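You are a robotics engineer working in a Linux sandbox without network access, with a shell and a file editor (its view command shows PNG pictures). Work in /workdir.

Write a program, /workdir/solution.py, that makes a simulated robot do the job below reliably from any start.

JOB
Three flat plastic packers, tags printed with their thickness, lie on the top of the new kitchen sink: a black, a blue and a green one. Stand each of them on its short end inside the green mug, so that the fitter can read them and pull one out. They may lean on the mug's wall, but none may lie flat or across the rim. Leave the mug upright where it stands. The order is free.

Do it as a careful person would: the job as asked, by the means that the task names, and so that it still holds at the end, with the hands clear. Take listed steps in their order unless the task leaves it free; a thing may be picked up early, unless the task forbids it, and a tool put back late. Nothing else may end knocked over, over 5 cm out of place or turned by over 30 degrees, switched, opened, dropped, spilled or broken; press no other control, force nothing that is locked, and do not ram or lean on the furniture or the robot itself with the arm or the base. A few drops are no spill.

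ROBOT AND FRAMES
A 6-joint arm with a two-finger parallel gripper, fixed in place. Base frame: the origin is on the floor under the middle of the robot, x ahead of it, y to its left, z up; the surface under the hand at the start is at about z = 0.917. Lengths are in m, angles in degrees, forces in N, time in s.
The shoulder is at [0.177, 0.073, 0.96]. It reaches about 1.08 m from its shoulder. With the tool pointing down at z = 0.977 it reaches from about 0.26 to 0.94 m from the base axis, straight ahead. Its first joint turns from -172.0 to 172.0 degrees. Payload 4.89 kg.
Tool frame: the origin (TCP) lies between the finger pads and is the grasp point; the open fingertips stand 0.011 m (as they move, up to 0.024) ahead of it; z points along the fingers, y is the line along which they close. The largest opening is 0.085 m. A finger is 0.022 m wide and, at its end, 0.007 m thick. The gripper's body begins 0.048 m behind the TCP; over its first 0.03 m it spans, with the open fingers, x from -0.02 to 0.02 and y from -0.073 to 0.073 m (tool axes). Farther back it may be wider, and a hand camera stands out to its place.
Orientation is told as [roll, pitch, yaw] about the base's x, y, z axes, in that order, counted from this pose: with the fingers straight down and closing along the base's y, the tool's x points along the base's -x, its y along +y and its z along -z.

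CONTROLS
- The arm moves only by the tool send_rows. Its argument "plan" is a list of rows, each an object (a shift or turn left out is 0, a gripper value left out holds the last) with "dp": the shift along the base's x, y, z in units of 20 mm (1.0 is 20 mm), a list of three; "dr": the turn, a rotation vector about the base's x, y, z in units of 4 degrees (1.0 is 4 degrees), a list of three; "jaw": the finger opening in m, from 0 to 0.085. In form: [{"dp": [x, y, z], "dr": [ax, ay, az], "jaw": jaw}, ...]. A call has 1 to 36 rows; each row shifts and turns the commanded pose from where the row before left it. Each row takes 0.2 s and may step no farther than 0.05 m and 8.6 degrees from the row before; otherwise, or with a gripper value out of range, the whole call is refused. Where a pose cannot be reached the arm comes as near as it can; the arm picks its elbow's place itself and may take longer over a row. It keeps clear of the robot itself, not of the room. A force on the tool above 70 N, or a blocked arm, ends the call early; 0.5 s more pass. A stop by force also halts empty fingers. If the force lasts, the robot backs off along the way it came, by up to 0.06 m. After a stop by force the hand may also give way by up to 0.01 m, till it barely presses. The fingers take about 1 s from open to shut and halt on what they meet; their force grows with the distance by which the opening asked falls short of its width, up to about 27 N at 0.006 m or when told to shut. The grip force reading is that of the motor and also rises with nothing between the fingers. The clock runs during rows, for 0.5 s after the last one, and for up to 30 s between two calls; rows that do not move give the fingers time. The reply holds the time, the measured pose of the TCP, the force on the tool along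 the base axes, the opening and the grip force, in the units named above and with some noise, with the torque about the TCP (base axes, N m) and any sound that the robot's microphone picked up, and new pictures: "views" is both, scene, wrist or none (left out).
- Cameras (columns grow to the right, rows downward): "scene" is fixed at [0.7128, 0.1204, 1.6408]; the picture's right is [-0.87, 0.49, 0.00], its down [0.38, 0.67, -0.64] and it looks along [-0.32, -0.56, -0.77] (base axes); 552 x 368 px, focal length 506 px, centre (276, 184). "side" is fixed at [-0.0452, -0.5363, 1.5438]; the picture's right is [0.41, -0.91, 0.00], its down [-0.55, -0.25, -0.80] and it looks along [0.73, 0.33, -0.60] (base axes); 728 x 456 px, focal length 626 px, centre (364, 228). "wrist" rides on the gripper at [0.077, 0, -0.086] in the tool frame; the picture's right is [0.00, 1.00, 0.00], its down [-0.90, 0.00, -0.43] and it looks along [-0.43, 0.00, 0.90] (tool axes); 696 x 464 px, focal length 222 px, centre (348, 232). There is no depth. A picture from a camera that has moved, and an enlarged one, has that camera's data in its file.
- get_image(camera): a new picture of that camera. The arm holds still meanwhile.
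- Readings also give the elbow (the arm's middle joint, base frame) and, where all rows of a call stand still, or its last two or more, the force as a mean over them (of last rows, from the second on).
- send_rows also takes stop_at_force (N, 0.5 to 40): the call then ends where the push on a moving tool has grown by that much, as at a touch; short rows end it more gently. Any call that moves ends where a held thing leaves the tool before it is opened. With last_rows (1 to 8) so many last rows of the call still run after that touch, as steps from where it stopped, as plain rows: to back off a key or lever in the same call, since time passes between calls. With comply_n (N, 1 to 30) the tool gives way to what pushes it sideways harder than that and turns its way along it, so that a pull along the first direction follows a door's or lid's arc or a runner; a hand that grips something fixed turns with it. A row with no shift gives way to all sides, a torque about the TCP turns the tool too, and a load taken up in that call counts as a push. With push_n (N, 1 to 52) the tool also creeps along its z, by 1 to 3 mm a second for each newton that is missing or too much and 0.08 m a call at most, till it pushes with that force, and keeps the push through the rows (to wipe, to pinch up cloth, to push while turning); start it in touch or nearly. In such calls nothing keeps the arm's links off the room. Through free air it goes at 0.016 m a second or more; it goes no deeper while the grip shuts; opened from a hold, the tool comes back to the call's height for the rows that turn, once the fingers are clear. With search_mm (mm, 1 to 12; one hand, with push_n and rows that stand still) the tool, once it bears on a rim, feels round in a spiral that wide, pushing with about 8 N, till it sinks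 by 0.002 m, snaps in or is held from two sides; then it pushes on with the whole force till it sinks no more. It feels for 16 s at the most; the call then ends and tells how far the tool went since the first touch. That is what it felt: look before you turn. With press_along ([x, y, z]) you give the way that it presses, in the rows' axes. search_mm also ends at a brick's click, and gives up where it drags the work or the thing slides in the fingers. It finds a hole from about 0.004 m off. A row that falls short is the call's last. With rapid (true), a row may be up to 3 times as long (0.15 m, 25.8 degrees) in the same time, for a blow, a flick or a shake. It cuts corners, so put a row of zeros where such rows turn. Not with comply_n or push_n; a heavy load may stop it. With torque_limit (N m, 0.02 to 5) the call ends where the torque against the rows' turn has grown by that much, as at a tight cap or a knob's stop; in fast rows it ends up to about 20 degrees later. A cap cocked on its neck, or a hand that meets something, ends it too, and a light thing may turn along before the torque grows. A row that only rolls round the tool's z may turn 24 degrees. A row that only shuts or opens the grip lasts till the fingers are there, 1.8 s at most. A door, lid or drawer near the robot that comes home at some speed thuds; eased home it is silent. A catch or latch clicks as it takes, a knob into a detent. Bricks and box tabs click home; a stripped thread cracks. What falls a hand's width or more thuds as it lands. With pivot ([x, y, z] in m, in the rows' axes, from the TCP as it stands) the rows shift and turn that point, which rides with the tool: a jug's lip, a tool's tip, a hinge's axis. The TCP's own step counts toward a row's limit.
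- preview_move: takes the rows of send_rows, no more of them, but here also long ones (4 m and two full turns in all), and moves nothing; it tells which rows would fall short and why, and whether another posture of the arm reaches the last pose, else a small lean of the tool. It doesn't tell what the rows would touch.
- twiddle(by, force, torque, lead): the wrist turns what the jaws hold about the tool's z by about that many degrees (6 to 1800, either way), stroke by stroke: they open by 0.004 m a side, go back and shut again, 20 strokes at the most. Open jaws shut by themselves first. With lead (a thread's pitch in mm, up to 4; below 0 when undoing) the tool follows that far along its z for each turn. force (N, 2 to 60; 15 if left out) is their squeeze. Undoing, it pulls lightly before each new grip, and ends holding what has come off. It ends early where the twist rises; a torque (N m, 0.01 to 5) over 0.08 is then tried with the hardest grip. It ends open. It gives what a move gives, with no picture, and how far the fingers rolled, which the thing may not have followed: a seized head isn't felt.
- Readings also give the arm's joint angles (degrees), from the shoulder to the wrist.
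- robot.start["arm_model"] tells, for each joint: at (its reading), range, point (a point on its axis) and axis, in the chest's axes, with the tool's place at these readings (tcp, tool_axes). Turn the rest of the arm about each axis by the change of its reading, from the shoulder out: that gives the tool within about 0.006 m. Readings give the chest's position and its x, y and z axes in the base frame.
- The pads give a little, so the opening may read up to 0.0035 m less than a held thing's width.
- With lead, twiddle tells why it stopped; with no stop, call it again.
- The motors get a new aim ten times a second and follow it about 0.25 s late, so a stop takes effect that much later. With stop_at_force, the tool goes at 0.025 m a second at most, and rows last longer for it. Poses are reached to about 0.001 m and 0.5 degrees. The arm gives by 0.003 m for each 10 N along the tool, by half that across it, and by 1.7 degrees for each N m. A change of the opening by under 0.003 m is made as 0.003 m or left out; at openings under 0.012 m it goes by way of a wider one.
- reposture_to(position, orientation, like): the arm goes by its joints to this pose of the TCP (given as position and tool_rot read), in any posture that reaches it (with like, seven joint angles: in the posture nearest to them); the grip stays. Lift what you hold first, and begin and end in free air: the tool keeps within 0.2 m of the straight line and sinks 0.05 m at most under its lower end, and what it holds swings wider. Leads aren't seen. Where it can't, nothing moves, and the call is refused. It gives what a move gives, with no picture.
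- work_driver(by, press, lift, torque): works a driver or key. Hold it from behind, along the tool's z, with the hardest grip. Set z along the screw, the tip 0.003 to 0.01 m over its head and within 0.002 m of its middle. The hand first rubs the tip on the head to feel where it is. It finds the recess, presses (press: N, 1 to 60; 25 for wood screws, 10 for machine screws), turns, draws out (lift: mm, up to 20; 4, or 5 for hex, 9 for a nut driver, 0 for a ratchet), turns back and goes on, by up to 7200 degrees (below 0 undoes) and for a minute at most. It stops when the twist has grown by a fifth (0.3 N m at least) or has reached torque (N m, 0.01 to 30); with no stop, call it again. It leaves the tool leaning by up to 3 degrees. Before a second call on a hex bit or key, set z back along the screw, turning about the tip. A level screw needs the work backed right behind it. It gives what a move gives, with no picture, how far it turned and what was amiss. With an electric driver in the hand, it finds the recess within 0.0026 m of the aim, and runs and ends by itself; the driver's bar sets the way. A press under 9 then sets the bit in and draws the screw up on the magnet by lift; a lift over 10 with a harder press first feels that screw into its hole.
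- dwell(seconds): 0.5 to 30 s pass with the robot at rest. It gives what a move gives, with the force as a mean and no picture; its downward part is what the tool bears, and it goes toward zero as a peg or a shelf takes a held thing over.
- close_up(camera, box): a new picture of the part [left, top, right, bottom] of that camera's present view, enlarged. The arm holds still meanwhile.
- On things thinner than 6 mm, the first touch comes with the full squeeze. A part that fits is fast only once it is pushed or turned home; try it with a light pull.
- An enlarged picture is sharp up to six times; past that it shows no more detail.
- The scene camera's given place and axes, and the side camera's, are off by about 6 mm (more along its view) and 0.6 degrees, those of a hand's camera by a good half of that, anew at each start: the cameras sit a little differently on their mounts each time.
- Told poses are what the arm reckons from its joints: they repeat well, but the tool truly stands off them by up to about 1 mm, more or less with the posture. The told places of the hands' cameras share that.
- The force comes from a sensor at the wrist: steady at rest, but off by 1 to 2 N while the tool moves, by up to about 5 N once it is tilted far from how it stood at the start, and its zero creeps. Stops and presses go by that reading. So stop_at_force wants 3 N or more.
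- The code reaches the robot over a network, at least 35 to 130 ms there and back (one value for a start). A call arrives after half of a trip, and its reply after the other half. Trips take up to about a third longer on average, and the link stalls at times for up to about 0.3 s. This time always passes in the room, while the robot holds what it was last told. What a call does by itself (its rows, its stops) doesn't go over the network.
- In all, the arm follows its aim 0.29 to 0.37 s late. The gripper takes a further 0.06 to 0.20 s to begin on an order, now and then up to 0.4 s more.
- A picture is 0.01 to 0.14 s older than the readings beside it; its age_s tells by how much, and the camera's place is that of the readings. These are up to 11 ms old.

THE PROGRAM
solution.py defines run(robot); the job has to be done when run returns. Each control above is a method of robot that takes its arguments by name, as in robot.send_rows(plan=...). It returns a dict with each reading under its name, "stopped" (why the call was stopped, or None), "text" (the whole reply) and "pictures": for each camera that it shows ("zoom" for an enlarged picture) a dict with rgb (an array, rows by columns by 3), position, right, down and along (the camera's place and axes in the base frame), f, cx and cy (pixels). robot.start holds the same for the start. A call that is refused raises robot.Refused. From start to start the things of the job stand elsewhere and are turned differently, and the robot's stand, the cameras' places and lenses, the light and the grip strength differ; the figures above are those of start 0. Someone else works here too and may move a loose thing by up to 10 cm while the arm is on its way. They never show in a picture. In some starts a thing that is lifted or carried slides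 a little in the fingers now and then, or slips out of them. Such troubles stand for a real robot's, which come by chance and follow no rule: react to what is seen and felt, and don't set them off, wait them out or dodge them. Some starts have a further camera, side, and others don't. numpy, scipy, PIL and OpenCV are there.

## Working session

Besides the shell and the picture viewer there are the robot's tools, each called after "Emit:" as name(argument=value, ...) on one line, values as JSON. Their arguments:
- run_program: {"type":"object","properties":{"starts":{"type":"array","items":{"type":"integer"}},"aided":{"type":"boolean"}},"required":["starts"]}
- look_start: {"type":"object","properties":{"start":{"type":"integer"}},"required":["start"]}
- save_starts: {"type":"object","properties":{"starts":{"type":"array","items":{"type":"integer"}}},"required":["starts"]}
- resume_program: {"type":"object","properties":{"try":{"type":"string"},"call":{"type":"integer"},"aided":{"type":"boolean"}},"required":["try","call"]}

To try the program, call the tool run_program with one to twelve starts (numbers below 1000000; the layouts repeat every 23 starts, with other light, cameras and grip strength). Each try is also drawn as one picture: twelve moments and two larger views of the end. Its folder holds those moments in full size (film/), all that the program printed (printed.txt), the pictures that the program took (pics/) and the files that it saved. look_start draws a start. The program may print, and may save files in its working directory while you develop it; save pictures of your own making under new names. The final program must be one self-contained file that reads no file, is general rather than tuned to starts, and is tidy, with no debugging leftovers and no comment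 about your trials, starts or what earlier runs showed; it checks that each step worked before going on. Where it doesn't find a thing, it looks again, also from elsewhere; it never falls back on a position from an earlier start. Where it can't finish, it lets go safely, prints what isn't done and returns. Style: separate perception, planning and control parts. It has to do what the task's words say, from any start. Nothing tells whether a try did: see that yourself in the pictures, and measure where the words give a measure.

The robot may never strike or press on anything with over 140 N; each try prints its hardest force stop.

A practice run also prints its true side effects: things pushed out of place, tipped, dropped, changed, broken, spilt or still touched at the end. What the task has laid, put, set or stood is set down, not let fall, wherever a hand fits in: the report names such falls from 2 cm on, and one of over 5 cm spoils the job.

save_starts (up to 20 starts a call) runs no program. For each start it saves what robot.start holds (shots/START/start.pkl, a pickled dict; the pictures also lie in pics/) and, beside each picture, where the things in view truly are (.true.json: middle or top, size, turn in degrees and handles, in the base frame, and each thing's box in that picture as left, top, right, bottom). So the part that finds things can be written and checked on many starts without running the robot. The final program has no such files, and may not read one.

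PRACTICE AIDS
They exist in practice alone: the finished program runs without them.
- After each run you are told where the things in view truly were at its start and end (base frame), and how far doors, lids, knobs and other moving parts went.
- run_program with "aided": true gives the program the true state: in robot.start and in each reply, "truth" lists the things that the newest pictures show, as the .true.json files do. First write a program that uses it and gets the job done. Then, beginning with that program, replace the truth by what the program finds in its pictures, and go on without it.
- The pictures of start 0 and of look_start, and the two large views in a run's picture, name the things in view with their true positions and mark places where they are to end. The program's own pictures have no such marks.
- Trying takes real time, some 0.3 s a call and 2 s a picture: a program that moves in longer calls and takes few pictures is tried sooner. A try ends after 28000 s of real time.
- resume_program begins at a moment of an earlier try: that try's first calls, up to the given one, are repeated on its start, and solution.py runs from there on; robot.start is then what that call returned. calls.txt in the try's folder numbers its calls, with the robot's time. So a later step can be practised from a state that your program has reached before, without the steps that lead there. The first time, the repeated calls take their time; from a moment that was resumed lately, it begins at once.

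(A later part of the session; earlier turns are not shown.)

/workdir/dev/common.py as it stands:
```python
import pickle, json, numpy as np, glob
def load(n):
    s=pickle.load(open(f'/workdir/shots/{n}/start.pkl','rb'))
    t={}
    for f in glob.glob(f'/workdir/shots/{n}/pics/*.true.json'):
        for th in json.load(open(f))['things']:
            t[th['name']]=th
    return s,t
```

View /workdir/dev/m_scene0.png

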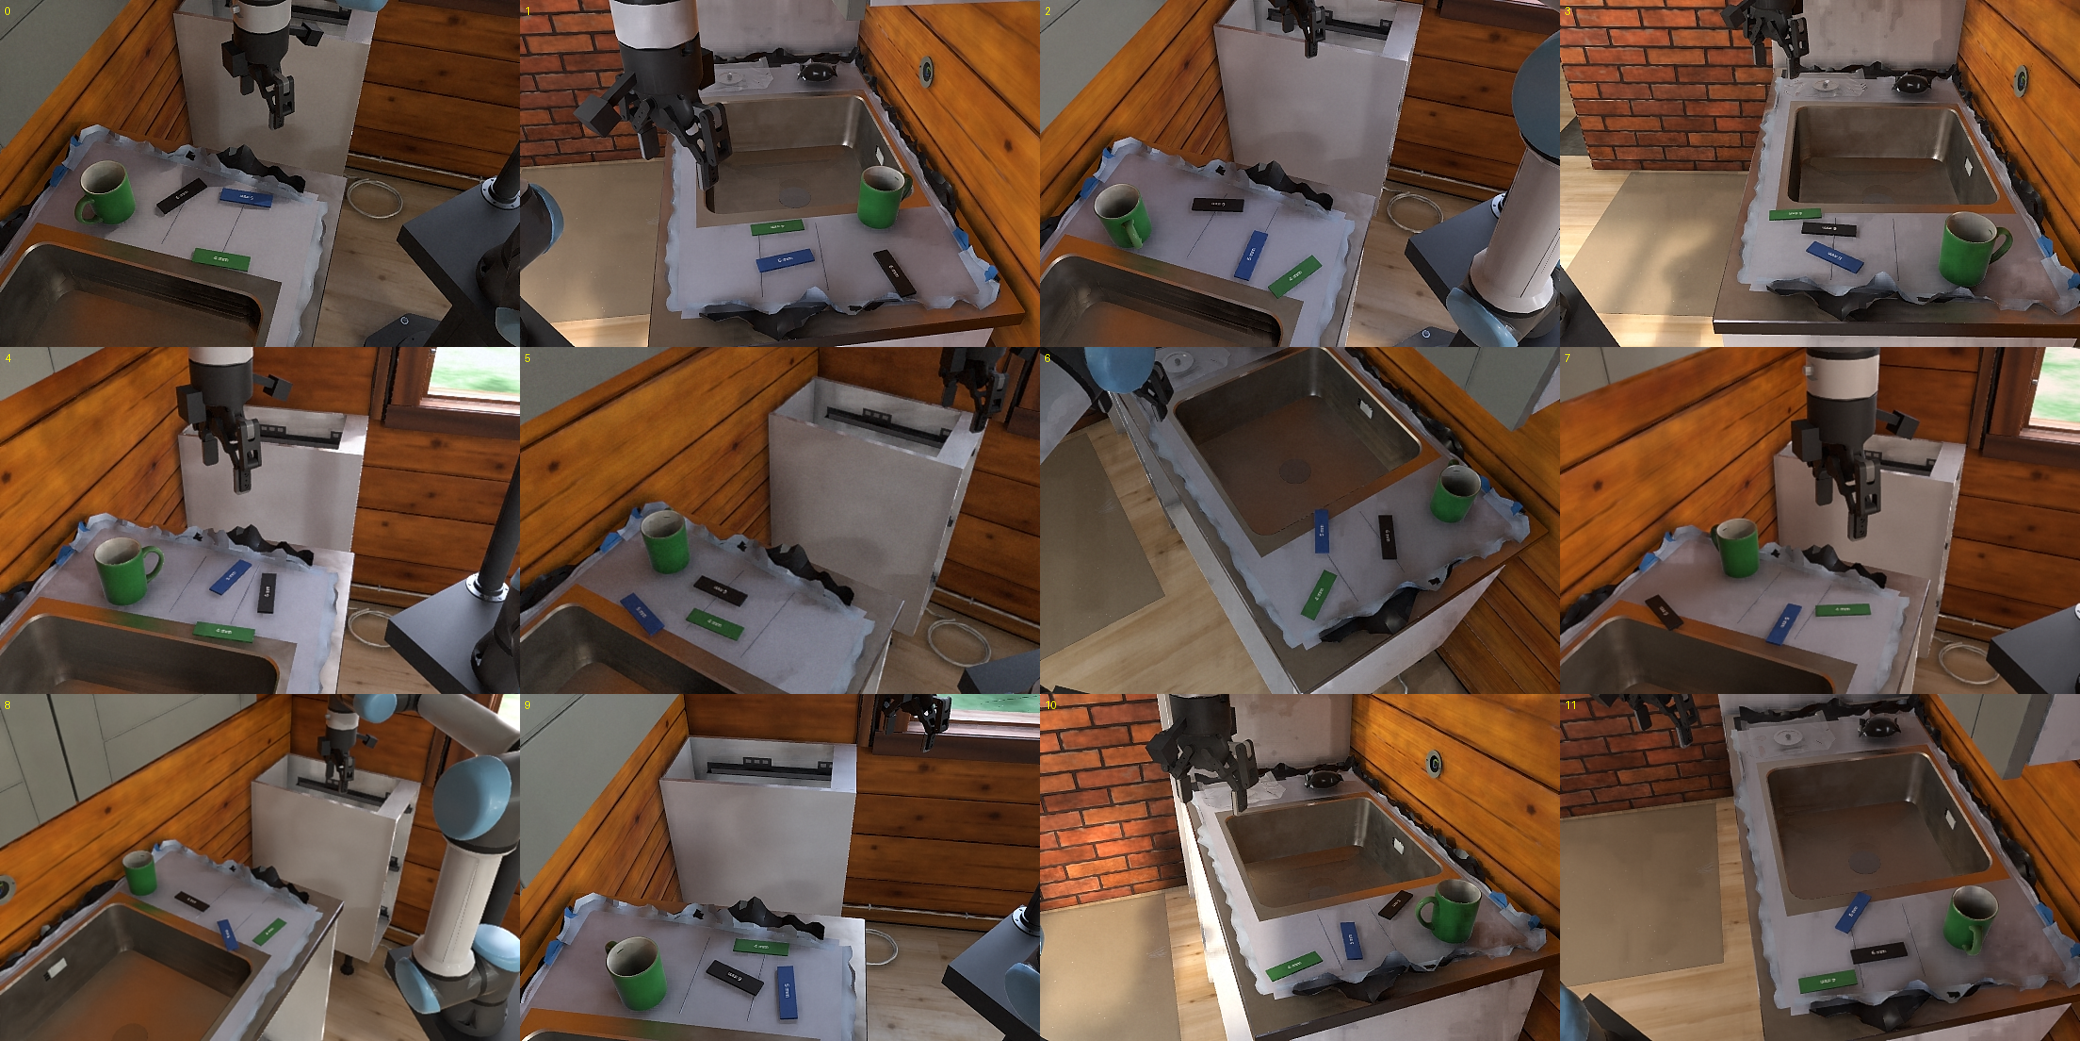

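View /workdir/dev/m_wrist0.png

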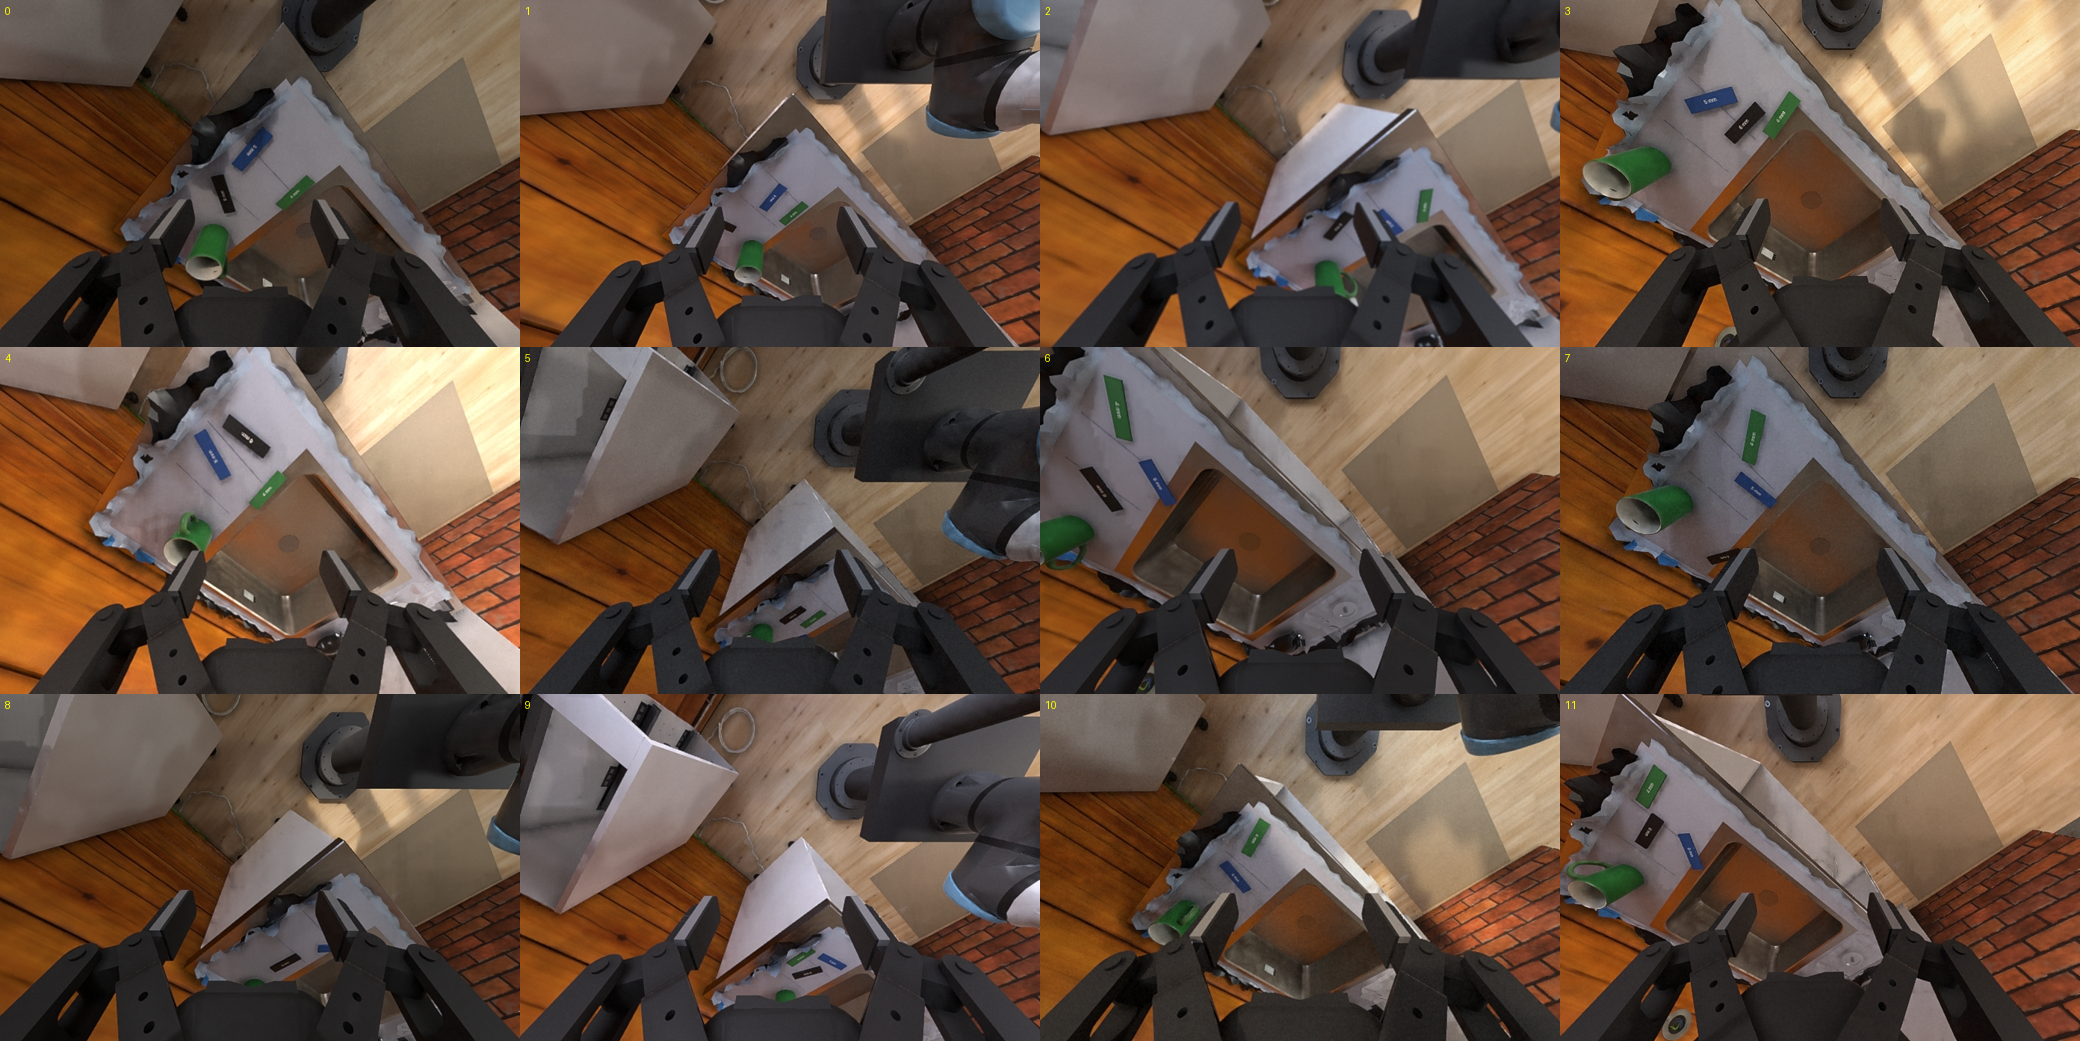

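View /workdir/dev/m_scene1.png

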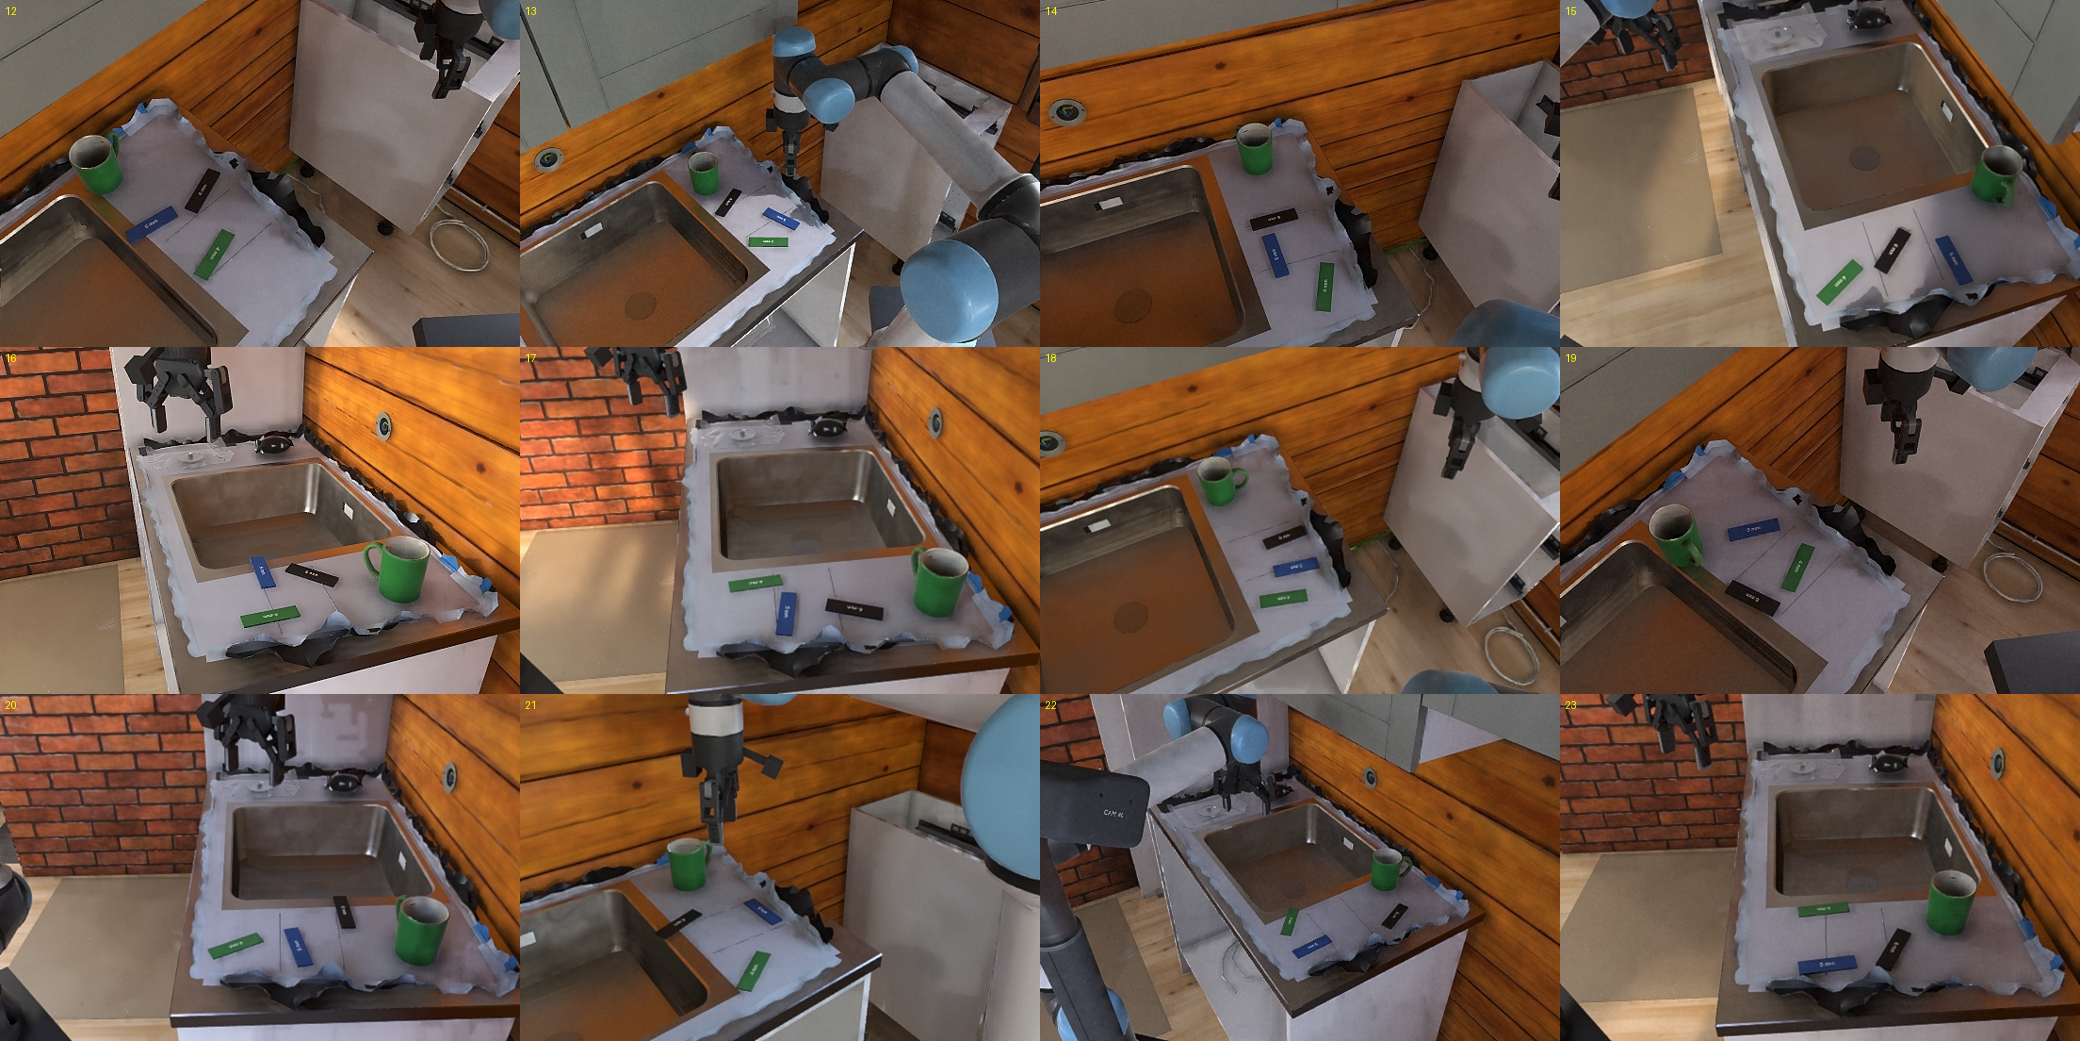

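View /workdir/dev/m_side0.png

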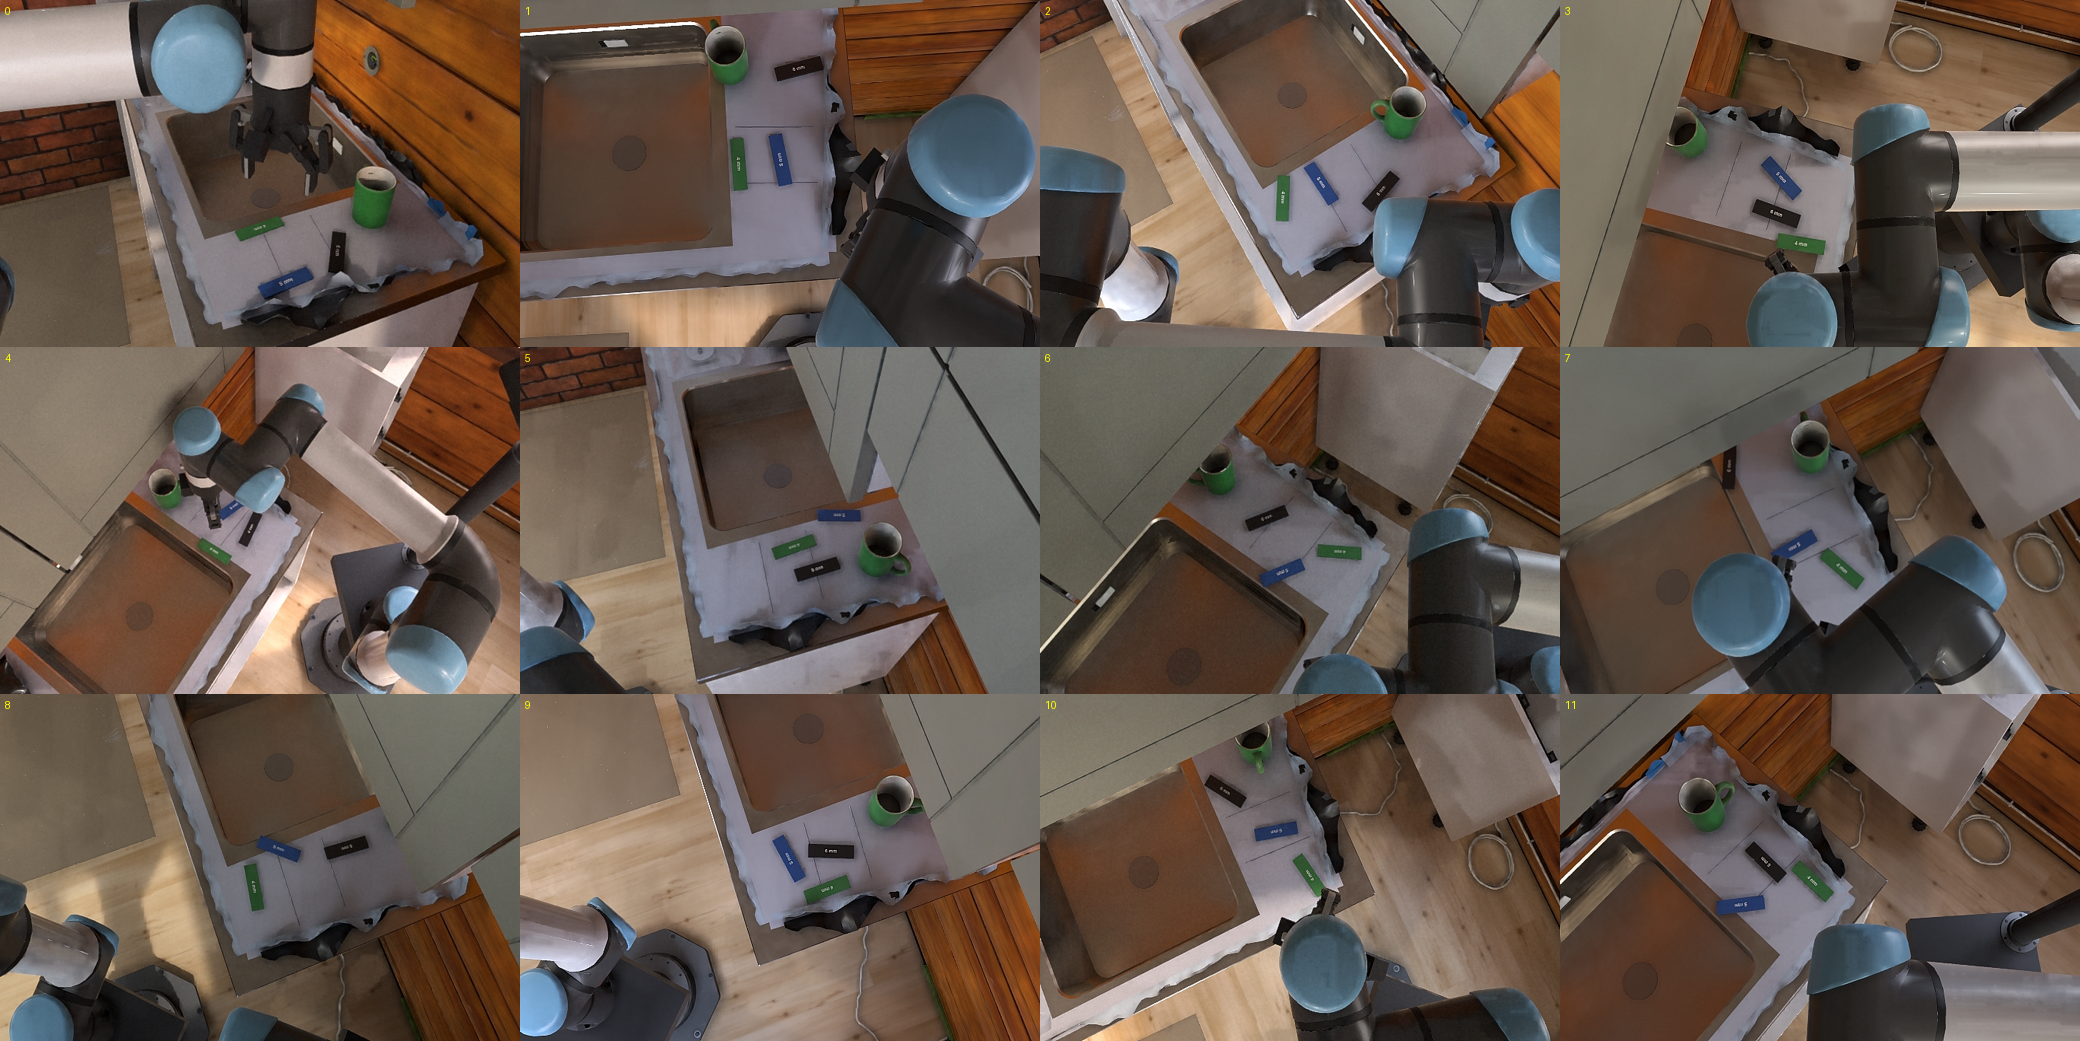

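```bash
cd /workdir; cat >> dev/common.py <<'E'
import cv2
def proj(c,P):
    P=np.asarray(P,float)-c['position']
    z=P@c['along']
    return np.stack([c['cx']+c['f']*(P@c['right'])/z, c['cy']+c['f']*(P@c['down'])/z],-1), z
D=np.array([1,-1,0])/2**.5; S=np.array([1,1,0])/2**.5
def rect(c,z=0.917,res=0.002,d0=0.3,d1=1.15,s0=-0.15,s1=0.55):
    dd,ss=np.meshgrid(np.arange(d1,d0,-res),np.arange(s1,s0,-res),indexing='ij')
    P=dd[...,None]*D+ss[...,None]*S+np.array([0,0,z])
    uv,zz=proj(c,P); uv[zz<0]=-10
    return cv2.remap(c['rgb'],(uv[...,0]-.5).astype('f4'),(uv[...,1]-.5).astype('f4'),cv2.INTER_LINEAR)
E
python3 -c "
import sys; sys.path.insert(0,'dev')
from common import *
ims=[]
for n in range(23):
    s,t=load(n)
    im=rect(s['pictures']['scene'],res=0.0025).copy()
    for d in np.arange(0.4,1.15,0.1):
        y=int((1.15-d)/0.0025); cv2.line(im,(0,y),(8,y),(255,255,0)); cv2.putText(im,'%.1f'%d,(10,y+3),0,0.3,(255,255,0))
    for q in np.arange(-0.1,0.55,0.1):
        x=int((0.55-q)/0.0025); cv2.line(im,(x,0),(x,8),(255,255,0)); cv2.putText(im,'%.1f'%q,(x-8,18),0,0.3,(255,255,0))
    cv2.putText(im,str(n),(230,330),0,0.6,(0,255,255))
    ims.append(im)
ims.append(ims[0]*0)
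cv2.imwrite('dev/r.png',np.vstack([np.hstack(ims[i*6:i*6+6]) for i in range(4)])[...,::-1])
for n in range(40):
    s,t=load(n)
    for k,v in t.items():
        if 'packer' not in k and 'mug' not in k: print(n,v, np.dot(v['centre'],D),np.dot(v['centre'],S))
    print(n,'start d,s',round(np.dot(s['position'],D),3),round(np.dot(s['position'],S),3), 'mug', (round(np.dot(t['mug2']['top'],D),3),round(np.dot(t['mug2']['top'],S),3)) if 'mug2' in t else None)
"
```

```text
0 start d,s 0.557 0.061 mug (np.float64(0.815), np.float64(0.162))
1 start d,s 0.433 -0.046 mug (np.float64(0.773), np.float64(0.165))
2 {'name': 'hood visor', 'centre': [0.311, -0.703, 1.557], 'handles': [[0.236, -0.631, 1.52]], 'moves': 'slides', 'axis': [-0.71, 0.71, 0.0], 'now': 0.0, 'shut_open': [0.0, 0.15]} 0.717006276123159 -0.2771858582251266
2 start d,s 0.552 -0.154 mug (np.float64(0.775), np.float64(0.188))
3 start d,s 0.481 0.304 mug (np.float64(0.798), np.float64(0.074))
4 {'name': 'bar handle', 'centre': [0.785, -0.167, 1.43], 'size': [0.16, 0.036, 0.011], 'yaw': -134.0, 'tilt': 2, 'foot_top_z': [1.424, 1.437]} 0.6731656556895932 0.4369919907732863
4 start d,s 0.539 0.155 mug (np.float64(0.746), np.float64(0.132))
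5 start d,s 0.417 -0.227 mug (np.float64(0.827), np.float64(0.098))
6 start d,s 0.378 0.373 mug (np.float64(0.859), np.float64(0.069))
7 start d,s 0.495 0.263 mug (np.float64(0.774), np.float64(0.063))
8 start d,s 0.512 -0.18 mug (np.float64(0.894), np.float64(0.185))
9 start d,s 0.402 -0.267 mug (np.float64(0.82), np.float64(0.178))
10 start d,s 0.449 0.086 mug (np.float64(0.864), np.float64(0.031))
11 start d,s 0.267 0.392 mug (np.float64(0.74), np.float64(0.12))
12 start d,s 0.494 -0.265 mug None
13 start d,s 0.487 0.053 mug (np.float64(0.752), np.float64(0.124))
14 start d,s 0.454 -0.276 mug None
15 start d,s 0.328 0.461 mug (np.float64(0.922), np.float64(0.209))
16 start d,s 0.419 0.223 mug (np.float64(0.771), np.float64(0.139))
17 start d,s 0.405 0.246 mug (np.float64(0.867), np.float64(0.042))
18 {'name': 'hood visor', 'centre': [0.346, -0.738, 1.557], 'handles': [[0.271, -0.667, 1.52]], 'moves': 'slides', 'axis': [-0.71, 0.71, 0.0], 'now': 0.0, 'shut_open': [0.0, 0.15]} 0.7665037508062175 -0.2771858582251266
18 start d,s 0.505 -0.164 mug (np.float64(0.838), np.float64(0.176))
19 start d,s 0.569 -0.059 mug (np.float64(0.822), np.float64(0.224))
20 start d,s 0.541 0.158 mug (np.float64(0.824), np.float64(0.09))
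21 start d,s 0.581 0.176 mug (np.float64(0.839), np.float64(0.127))
22 start d,s 0.491 0.27 mug (np.float64(0.842), np.float64(0.151))
23 start d,s 0.371 0.233 mug (np.float64(0.815), np.float64(0.162))
24 start d,s 0.5 0.026 mug None
25 start d,s 0.501 0.011 mug (np.float64(0.775), np.float64(0.188))
26 start d,s 0.474 0.004 mug (np.float64(0.798), np.float64(0.074))
27 start d,s 0.524 -0.163 mug (np.float64(0.746), np.float64(0.132))
28 start d,s 0.494 -0.093 mug (np.float64(0.827), np.float64(0.098))
29 start d,s 0.516 0.146 mug (np.float64(0.859), np.float64(0.069))
30 start d,s 0.507 0.082 mug None
31 start d,s 0.551 0.103 mug (np.float64(0.894), np.float64(0.185))
32 start d,s 0.38 0.352 mug (np.float64(0.82), np.float64(0.178))
33 start d,s 0.387 0.274 mug (np.float64(0.864), np.float64(0.031))
34 start d,s 0.469 -0.031 mug (np.float64(0.74), np.float64(0.12))
35 start d,s 0.461 -0.121 mug (np.float64(0.894), np.float64(0.202))
36 start d,s 0.553 0.094 mug None
37 start d,s 0.465 -0.096 mug (np.float64(0.865), np.float64(0.127))
38 start d,s 0.478 -0.223 mug (np.float64(0.922), np.float64(0.209))
39 start d,s 0.42 -0.189 mug (np.float64(0.771), np.float64(0.139))
```

View /workdir/dev/r.png

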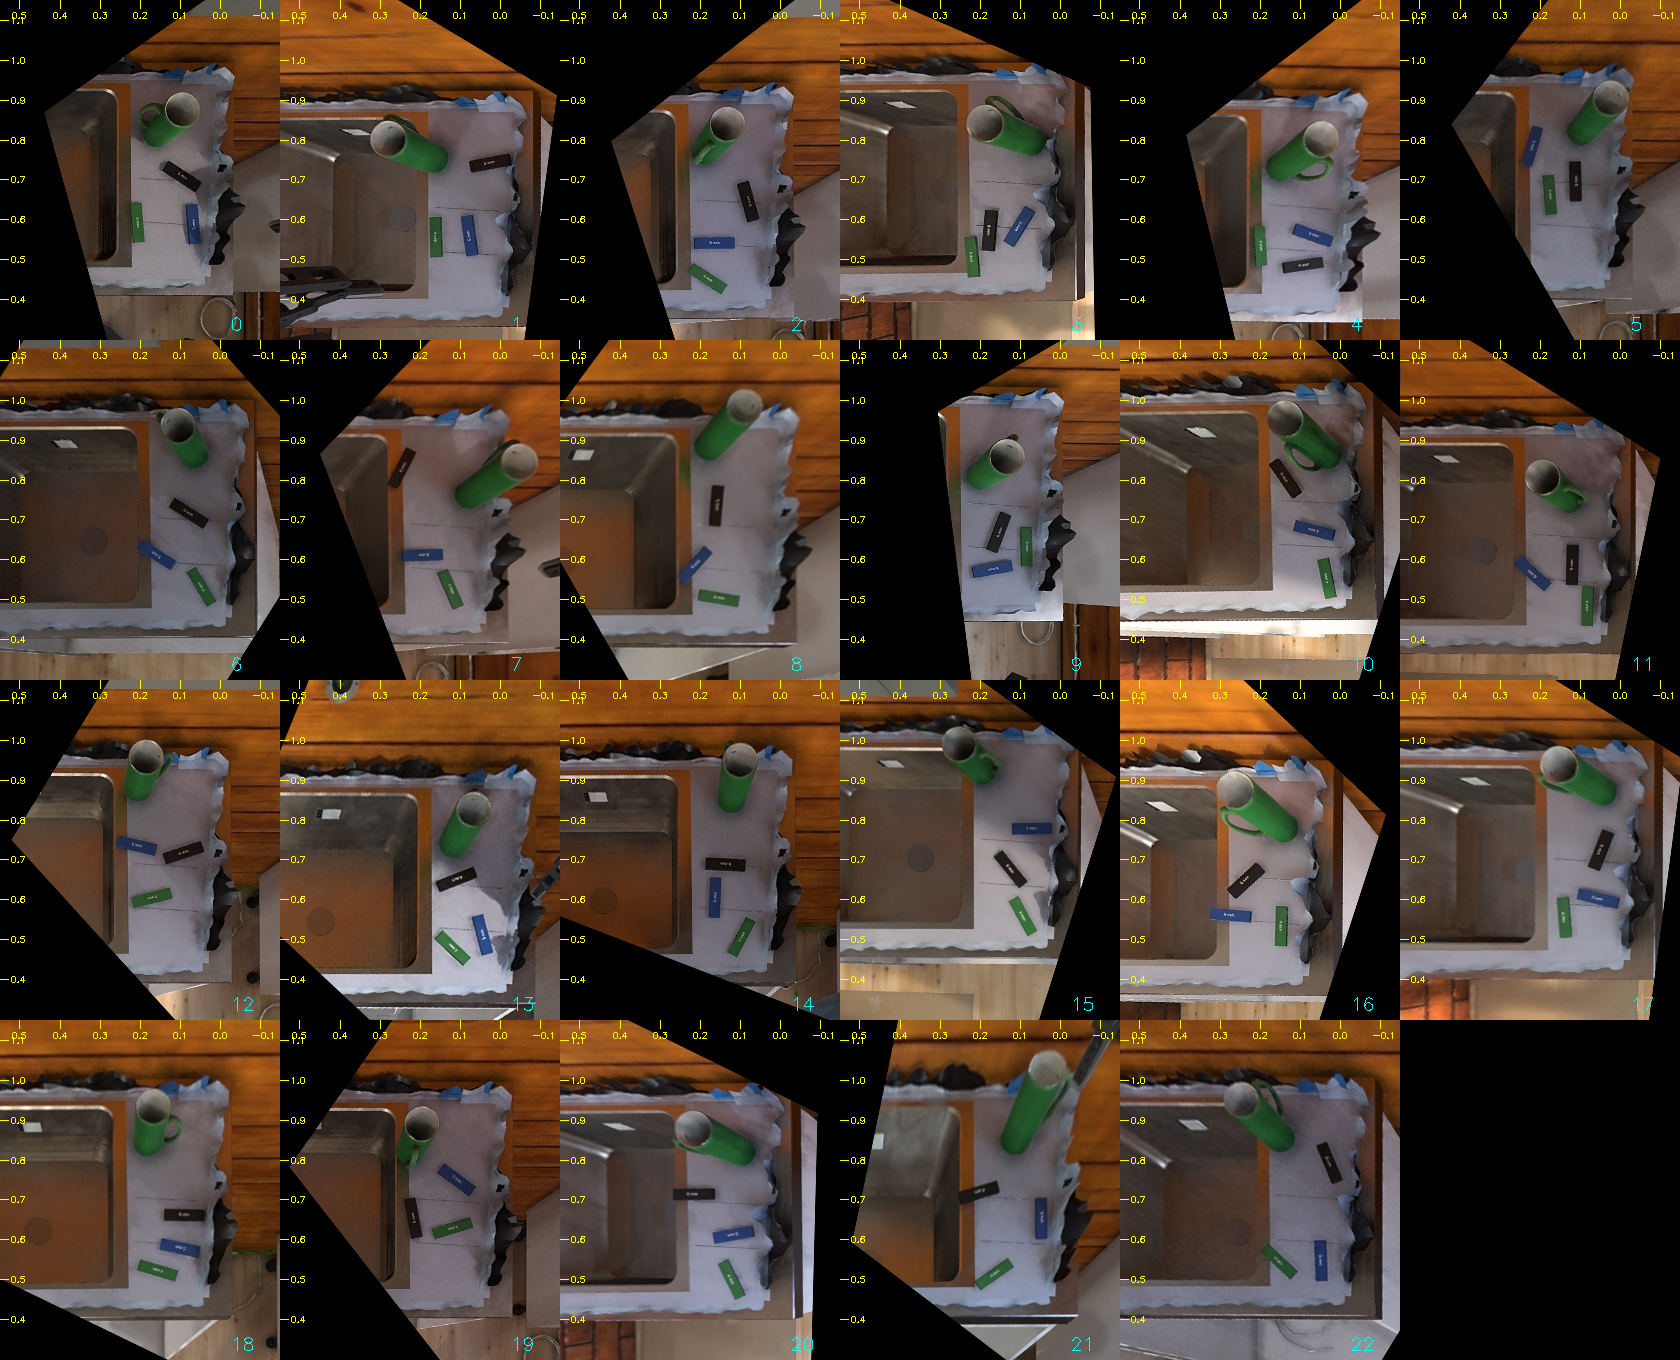

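```bash
cd /workdir; python3 -c "
import sys; sys.path.insert(0,'dev')
from common import *
from scipy.spatial.transform import Rotation as Ro
for n in range(8):
    s,t=load(n)
    R=Ro.from_euler('xyz',s['tool_rot'],degrees=True).as_matrix()@np.diag([-1,1,-1])
    c=s['pictures']['wrist']
    print(n,(R.T@(c['position']-s['position'])).round(4),(R.T@c['along']).round(4),(R.T@c['right']).round(4),c['f'],[ (k,p['f'],p['rgb'].shape) for k,p in s['pictures'].items()])
print(set((k,p['f'],p['rgb'].shape) for n in range(40) for k,p in load(n)[0]['pictures'].items()))
"
cat > dev/lib0.py <<'E'
import numpy as np, pickle
from scipy.spatial.transform import Rotation as Ro
UP=np.array([0,0,1.]); R0=np.diag([-1.,1,-1])
def unit(v): v=np.asarray(v,float); return v/np.linalg.norm(v)
def hd(a): a=np.radians(a); return np.array([np.cos(a),np.sin(a),0])
def rot(ax,deg): return Ro.from_rotvec(unit(ax)*np.radians(deg)).as_matrix()
def pose(r): return np.array(r['position']),Ro.from_euler('xyz',r['tool_rot'],degrees=True).as_matrix()@R0
def toolR(cam_az,tilt):
    """camera side toward cam_az; fingers tilted toward the camera side by tilt"""
    h=hd(cam_az); t=np.radians(tilt)
    z=np.sin(t)*h-np.cos(t)*UP; x=np.cos(t)*h+np.sin(t)*UP
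    return np.column_stack([x,np.cross(z,x),z])
def tip(w): return 0.011+np.sqrt(0.0575**2-(0.037-(0.085-w)/2)**2)-0.044
class Arm:
    def __init__(s,robot):
        s.robot=robot; s.r=robot.start; s.log=[]; s.az=180+s.r['tool_rot'][2]; s.tilt=0
    def keep(s,r,tag=''):
        s.r=r
        if r.get('pictures'): s.log.append((tag,r))
        print(tag,r['time_s'],r['position'],r['tool_rot'],'F',r['contact_force'],'w',r['gripper_width'],r['grasp_force'],'q',r['joint angles'],r['stopped'])
        return r
    def path(s,poses,jaw=None,tag='',**kw):
        p,R=pose(s.r); rows=[]
        for q,Q in poses:
            row={'dp':list((q-p)/0.02),'dr':list(np.degrees(Ro.from_matrix(Q@R.T).as_rotvec())/4)}
            if jaw is not None: row['jaw']=jaw
            rows.append(row); p,R=q,Q
        views=kw.pop('views','none')
        for i in range(0,len(rows),36):
            r=s.keep(s.robot.send_rows(plan=rows[i:i+36],views=views if i+36>=len(rows) else 'none',**kw),tag)
            if r['stopped']: break
        return r
    def go(s,p,az=None,tilt=None,step=0.03,**kw):
        az=s.az if az is None else az; tilt=s.tilt if tilt is None else tilt
        p0,_=pose(s.r); p=np.array(p,float)
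        n=int(max(1,np.ceil(np.linalg.norm(p-p0)/step),np.ceil(np.hypot(az-s.az,tilt-s.tilt)/7)))
        ps=[(p0+(p-p0)*f,toolR(s.az+(az-s.az)*f,s.tilt+(tilt-s.tilt)*f)) for f in np.arange(1,n+1)/n]
        s.az,s.tilt=az,tilt
        return s.path(ps+[ps[-1]],**kw)
    def jaw(s,w,**kw): return s.keep(s.robot.send_rows(plan=[{'jaw':w}],**kw),'jaw')
    def save(s): pickle.dump(s.log,open('log.pkl','wb'))
E
cat dev/lib0.py > solution.py; cat >> solution.py <<'E'
def run(robot):
    a=Arm(robot)
    T={t['name']:t for t in robot.start['truth']}
    print(T)
    mug=np.array([0.691,-0.462,0.917])
    a.go([0.40,-0.28,1.16],az=180,tilt=0,views='wrist',tag='v0')
    a.go([0.38,-0.26,1.16],az=135,tilt=0,views='wrist',tag='v1')
    a.go([0.38,-0.26,1.16],az=135,tilt=-45,views='both',tag='v2')
    a.go([0.45,-0.30,1.12],az=135,tilt=-10,views='wrist',tag='v3')
    a.go([0.45,-0.30,1.12],az=45,tilt=20,views='wrist',tag='v4')
    a.go([0.43,-0.25,1.10],az=-40,tilt=35,views='wrist',tag='v5')
    # green packer
    c=np.array([0.565,-0.265,0.917]); u=hd(-40); R=toolR(-40,45)
    contact=c-0.042*u
    def tcp(w,h): return contact+h*UP-R@np.array([-0.011,0,tip(w)])
    a.go(tcp(0.042,0.04),az=-40,tilt=45,jaw=0.042,views='both',tag='hover')
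    a.go(tcp(0.042,0.008),views='both',tag='near')
    r=a.go(tcp(0.042,-0.004),step=0.001,stop_at_force=4,views='both',tag='touch')
    print(r['text'])
    print('expected',tcp(0.042,0))
    a.keep(robot.dwell(seconds=0.5),'dwell')
    p,_=pose(a.r)
    a.go(p+0.002*UP,tag='back')
    r=a.jaw(0.0,views='both'); print(r['text'])
    p,_=pose(a.r)
    a.go(p+0.03*UP,step=0.01,views='both',tag='lift')
    a.go(p+0.14*UP,views='both',tag='lift2')
    a.go(p+0.16*UP,az=40,tilt=-33,views='both',tag='turn')
    a.keep(robot.get_image(camera='side'),'side')
    a.save()
E
```

```text
0 [ 0.0761  0.0002 -0.0861] [-0.4305  0.002   0.9026] [ 0.0012  1.     -0.0017] 221.8 [('scene', 505.5, (368, 552, 3)), ('wrist', 221.8, (464, 696, 3)), ('side', 626.4, (456, 728, 3))]
1 [ 0.0772 -0.0001 -0.0868] [-0.429   0.0025  0.9033] [ 0.0015  1.     -0.002 ] 221.8 [('scene', 505.5, (368, 552, 3)), ('wrist', 221.8, (464, 696, 3)), ('side', 626.4, (456, 728, 3))]
2 [ 0.0767 -0.0001 -0.0862] [-4.297e-01  5.000e-04  9.030e-01] [ 2.e-04  1.e+00 -5.e-04] 221.8 [('scene', 505.5, (368, 552, 3)), ('wrist', 221.8, (464, 696, 3)), ('side', 626.4, (456, 728, 3))]
3 [ 0.0762  0.0003 -0.0866] [-4.303e-01  2.000e-04  9.027e-01] [-7.e-04  1.e+00 -4.e-04] 221.8 [('scene', 505.5, (368, 552, 3)), ('wrist', 221.8, (464, 696, 3)), ('side', 626.4, (456, 728, 3))]
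4 [ 0.0775  0.0001 -0.0865] [-4.287e-01  9.000e-04  9.035e-01] [3.1e-03 1.0e+00 4.0e-04] 221.8 [('scene', 505.5, (368, 552, 3)), ('wrist', 221.8, (464, 696, 3)), ('side', 626.4, (456, 728, 3))]
5 [ 0.0769  0.0002 -0.0863] [-4.297e-01 -1.000e-04  9.029e-01] [8.e-04 1.e+00 4.e-04] 221.8 [('scene', 505.5, (368, 552, 3)), ('wrist', 221.8, (464, 696, 3)), ('side', 626.4, (456, 728, 3))]
6 [ 0.0766 -0.0004 -0.0867] [-0.4302 -0.0013  0.9027] [3.0e-04 1.0e+00 1.5e-03] 221.8 [('scene', 505.5, (368, 552, 3)), ('wrist', 221.8, (464, 696, 3)), ('side', 626.4, (456, 728, 3))]
7 [ 0.0768  0.0005 -0.0863] [-4.310e-01 -5.000e-04  9.024e-01] [-5.e-04  1.e+00  4.e-04] 221.8 [('scene', 505.5, (368, 552, 3)), ('wrist', 221.8, (464, 696, 3)), ('side', 626.4, (456, 728, 3))]
{('side', 607.3, (456, 728, 3)), ('side', 584.9, (456, 728, 3)), ('side', 626.4, (456, 728, 3)), ('scene', 505.5, (368, 552, 3)), ('scene', 484.9, (368, 552, 3)), ('wrist', 221.8, (464, 696, 3)), ('scene', 446.0, (368, 552, 3)), ('side', 555.4, (456, 728, 3)), ('side', 609.6, (456, 728, 3)), ('side', 570.4, (456, 728, 3)), ('side', 558.3, (456, 728, 3)), ('side', 554.5, (456, 728, 3)), ('scene', 480.0, (368, 552, 3))}
```

Emit:
run_program(starts=[0], aided=true)

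```text
start 0: the program crashed; ended at 41 s after 17 calls; force stops 0; side effects: packer10 is still touched; picture: runs/003_start0/film.png
truly, at the start (base frame, m): six millimetre packer middle [0.569, -0.427, 0.92], turned -168.0 degrees; mug2 top [0.691, -0.462, 0.924], turned 27.0 degrees; five millimetre packer middle [0.463, -0.362, 0.919], turned -40.0 degrees; four millimetre packer middle [0.565, -0.265, 0.919], turned 140.0 degrees; mug middle [0.707, -0.453, 0.964], turned 27.0 degrees
truly, at the end (base frame, m): six millimetre packer middle [0.569, -0.427, 0.92], turned -168.0 degrees; mug2 top [0.691, -0.462, 0.924], turned 27.0 degrees; five millimetre packer middle [0.463, -0.362, 0.919], turned -40.0 degrees; four millimetre packer middle [0.511, -0.243, 1.045], turned -129.0 degrees; mug middle [0.707, -0.453, 0.964], turned 27.0 degrees
] w 0.042 0.0 q [-43.9, 7.9, 0.0, 142.0, 195.0, 86.3, 175.3] None
time_s: 31.7
position: [0.5218, -0.2362, 0.9421]
tool_rot: [1.0, 45.2, 142.7]
contact_force: [-0.5, -0.9, -0.4]
wrist_torque: [0.05, -0.08, 0.07]
gripper_width: 0.042
grasp_force: 0.0
joint angles: [-43.9, 7.9, 0.0, 142.0, 195.0, 86.3, 175.3]
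elbow: [0.1068, -0.0349, 1.3809]
joints allow a turn about the tool's z of: [0.0, -350.0]
chest position: [-0.0001, -0.0001, 0.9602]
chest axes: [[1.0, 0.0, 0.0], [0.0, 1.0, 0.0], [0.0, 0.0, 1.0]]
expected [ 0.52666649 -0.23283436  0.94059719]
dwell 32.8 [0.5218, -0.2361, 0.9421] [1.0, 45.2, 142.7] F [-0.6, -0.9, -0.4] w 0.042 0.1 q [-43.9, 7.9, 0.0, 142.0, 195.0, 86.3, 175.3] None
back 33.9 [0.5212, -0.237, 0.9421] [1.0, 45.2, 142.7] F [-0.4, -0.5, -0.9] w 0.042 0.0 q [-44.0, 7.9, 0.0, 142.1, 195.0, 86.2, 175.2] None
jaw 35.1 [0.5212, -0.237, 0.9422] [1.0, 45.2, 142.7] F [-0.3, -0.4, -0.9] w 0.0279 26.7 q [-44.0, 7.8, 0.0, 142.1, 195.0, 86.2, 175.2] None
time_s: 35.1
position: [0.5212, -0.237, 0.9422]
tool_rot: [1.0, 45.2, 142.7]
contact_force: [-0.3, -0.4, -0.9]
mean force: [-0.52, -0.48, -0.71]
wrist_torque: [-0.04, -0.1, 0.0]
gripper_width: 0.0279
grasp_force: 26.7
joint angles: [-44.0, 7.8, 0.0, 142.1, 195.0, 86.2, 175.2]
elbow: [0.1068, -0.0349, 1.3809]
joints allow a turn about the tool's z of: [0.0, -350.0]
chest position: [-0.0001, -0.0001, 0.9602]
chest axes: [[1.0, 0.0, 0.0], [0.0, 1.0, 0.0], [0.0, 0.0, 1.0]]
lift 36.0 [0.5209, -0.2378, 0.9438] [1.0, 45.2, 142.7] F [-0.5, -0.5, -0.8] w 0.0279 27.1 q [-44.2, 7.5, 0.0, 142.0, 194.6, 86.0, 175.1] None
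lift2 36.8 [0.5193, -0.238, 0.953] [1.0, 45.2, 142.2] F [0.1, -0.8, -1.6] w 0.0279 26.8 q [-44.1, 5.7, 0.0, 141.7, 192.5, 86.5, 175.5] None
turn 40.9 [0.5213, -0.2365, 1.1023] [-0.5, -33.5, -139.8] F [0.6, -0.5, -0.4] w 0.0279 26.6 q [-28.3, 11.3, 0.0, 85.8, 83.0, 120.7, 115.5] None
Traceback (most recent call last):
  File "solution.py", line 70, in run
    a.keep(robot.get_image(camera='side'),'side')
    ~~~~~~^^^^^^^^^^^^^^^^^^^^^^^^^^^^^^^^^^^^^^^
  File "solution.py", line 20, in keep
    print(tag,r['time_s'],r['position'],r['tool_rot'],'F',r['contact_force'],'w',r['gripper_width'],r['grasp_force'],'q',r['joint angles'],r['stopped'])
              ~^^^^^^^^^^
KeyError: 'time_s'
```

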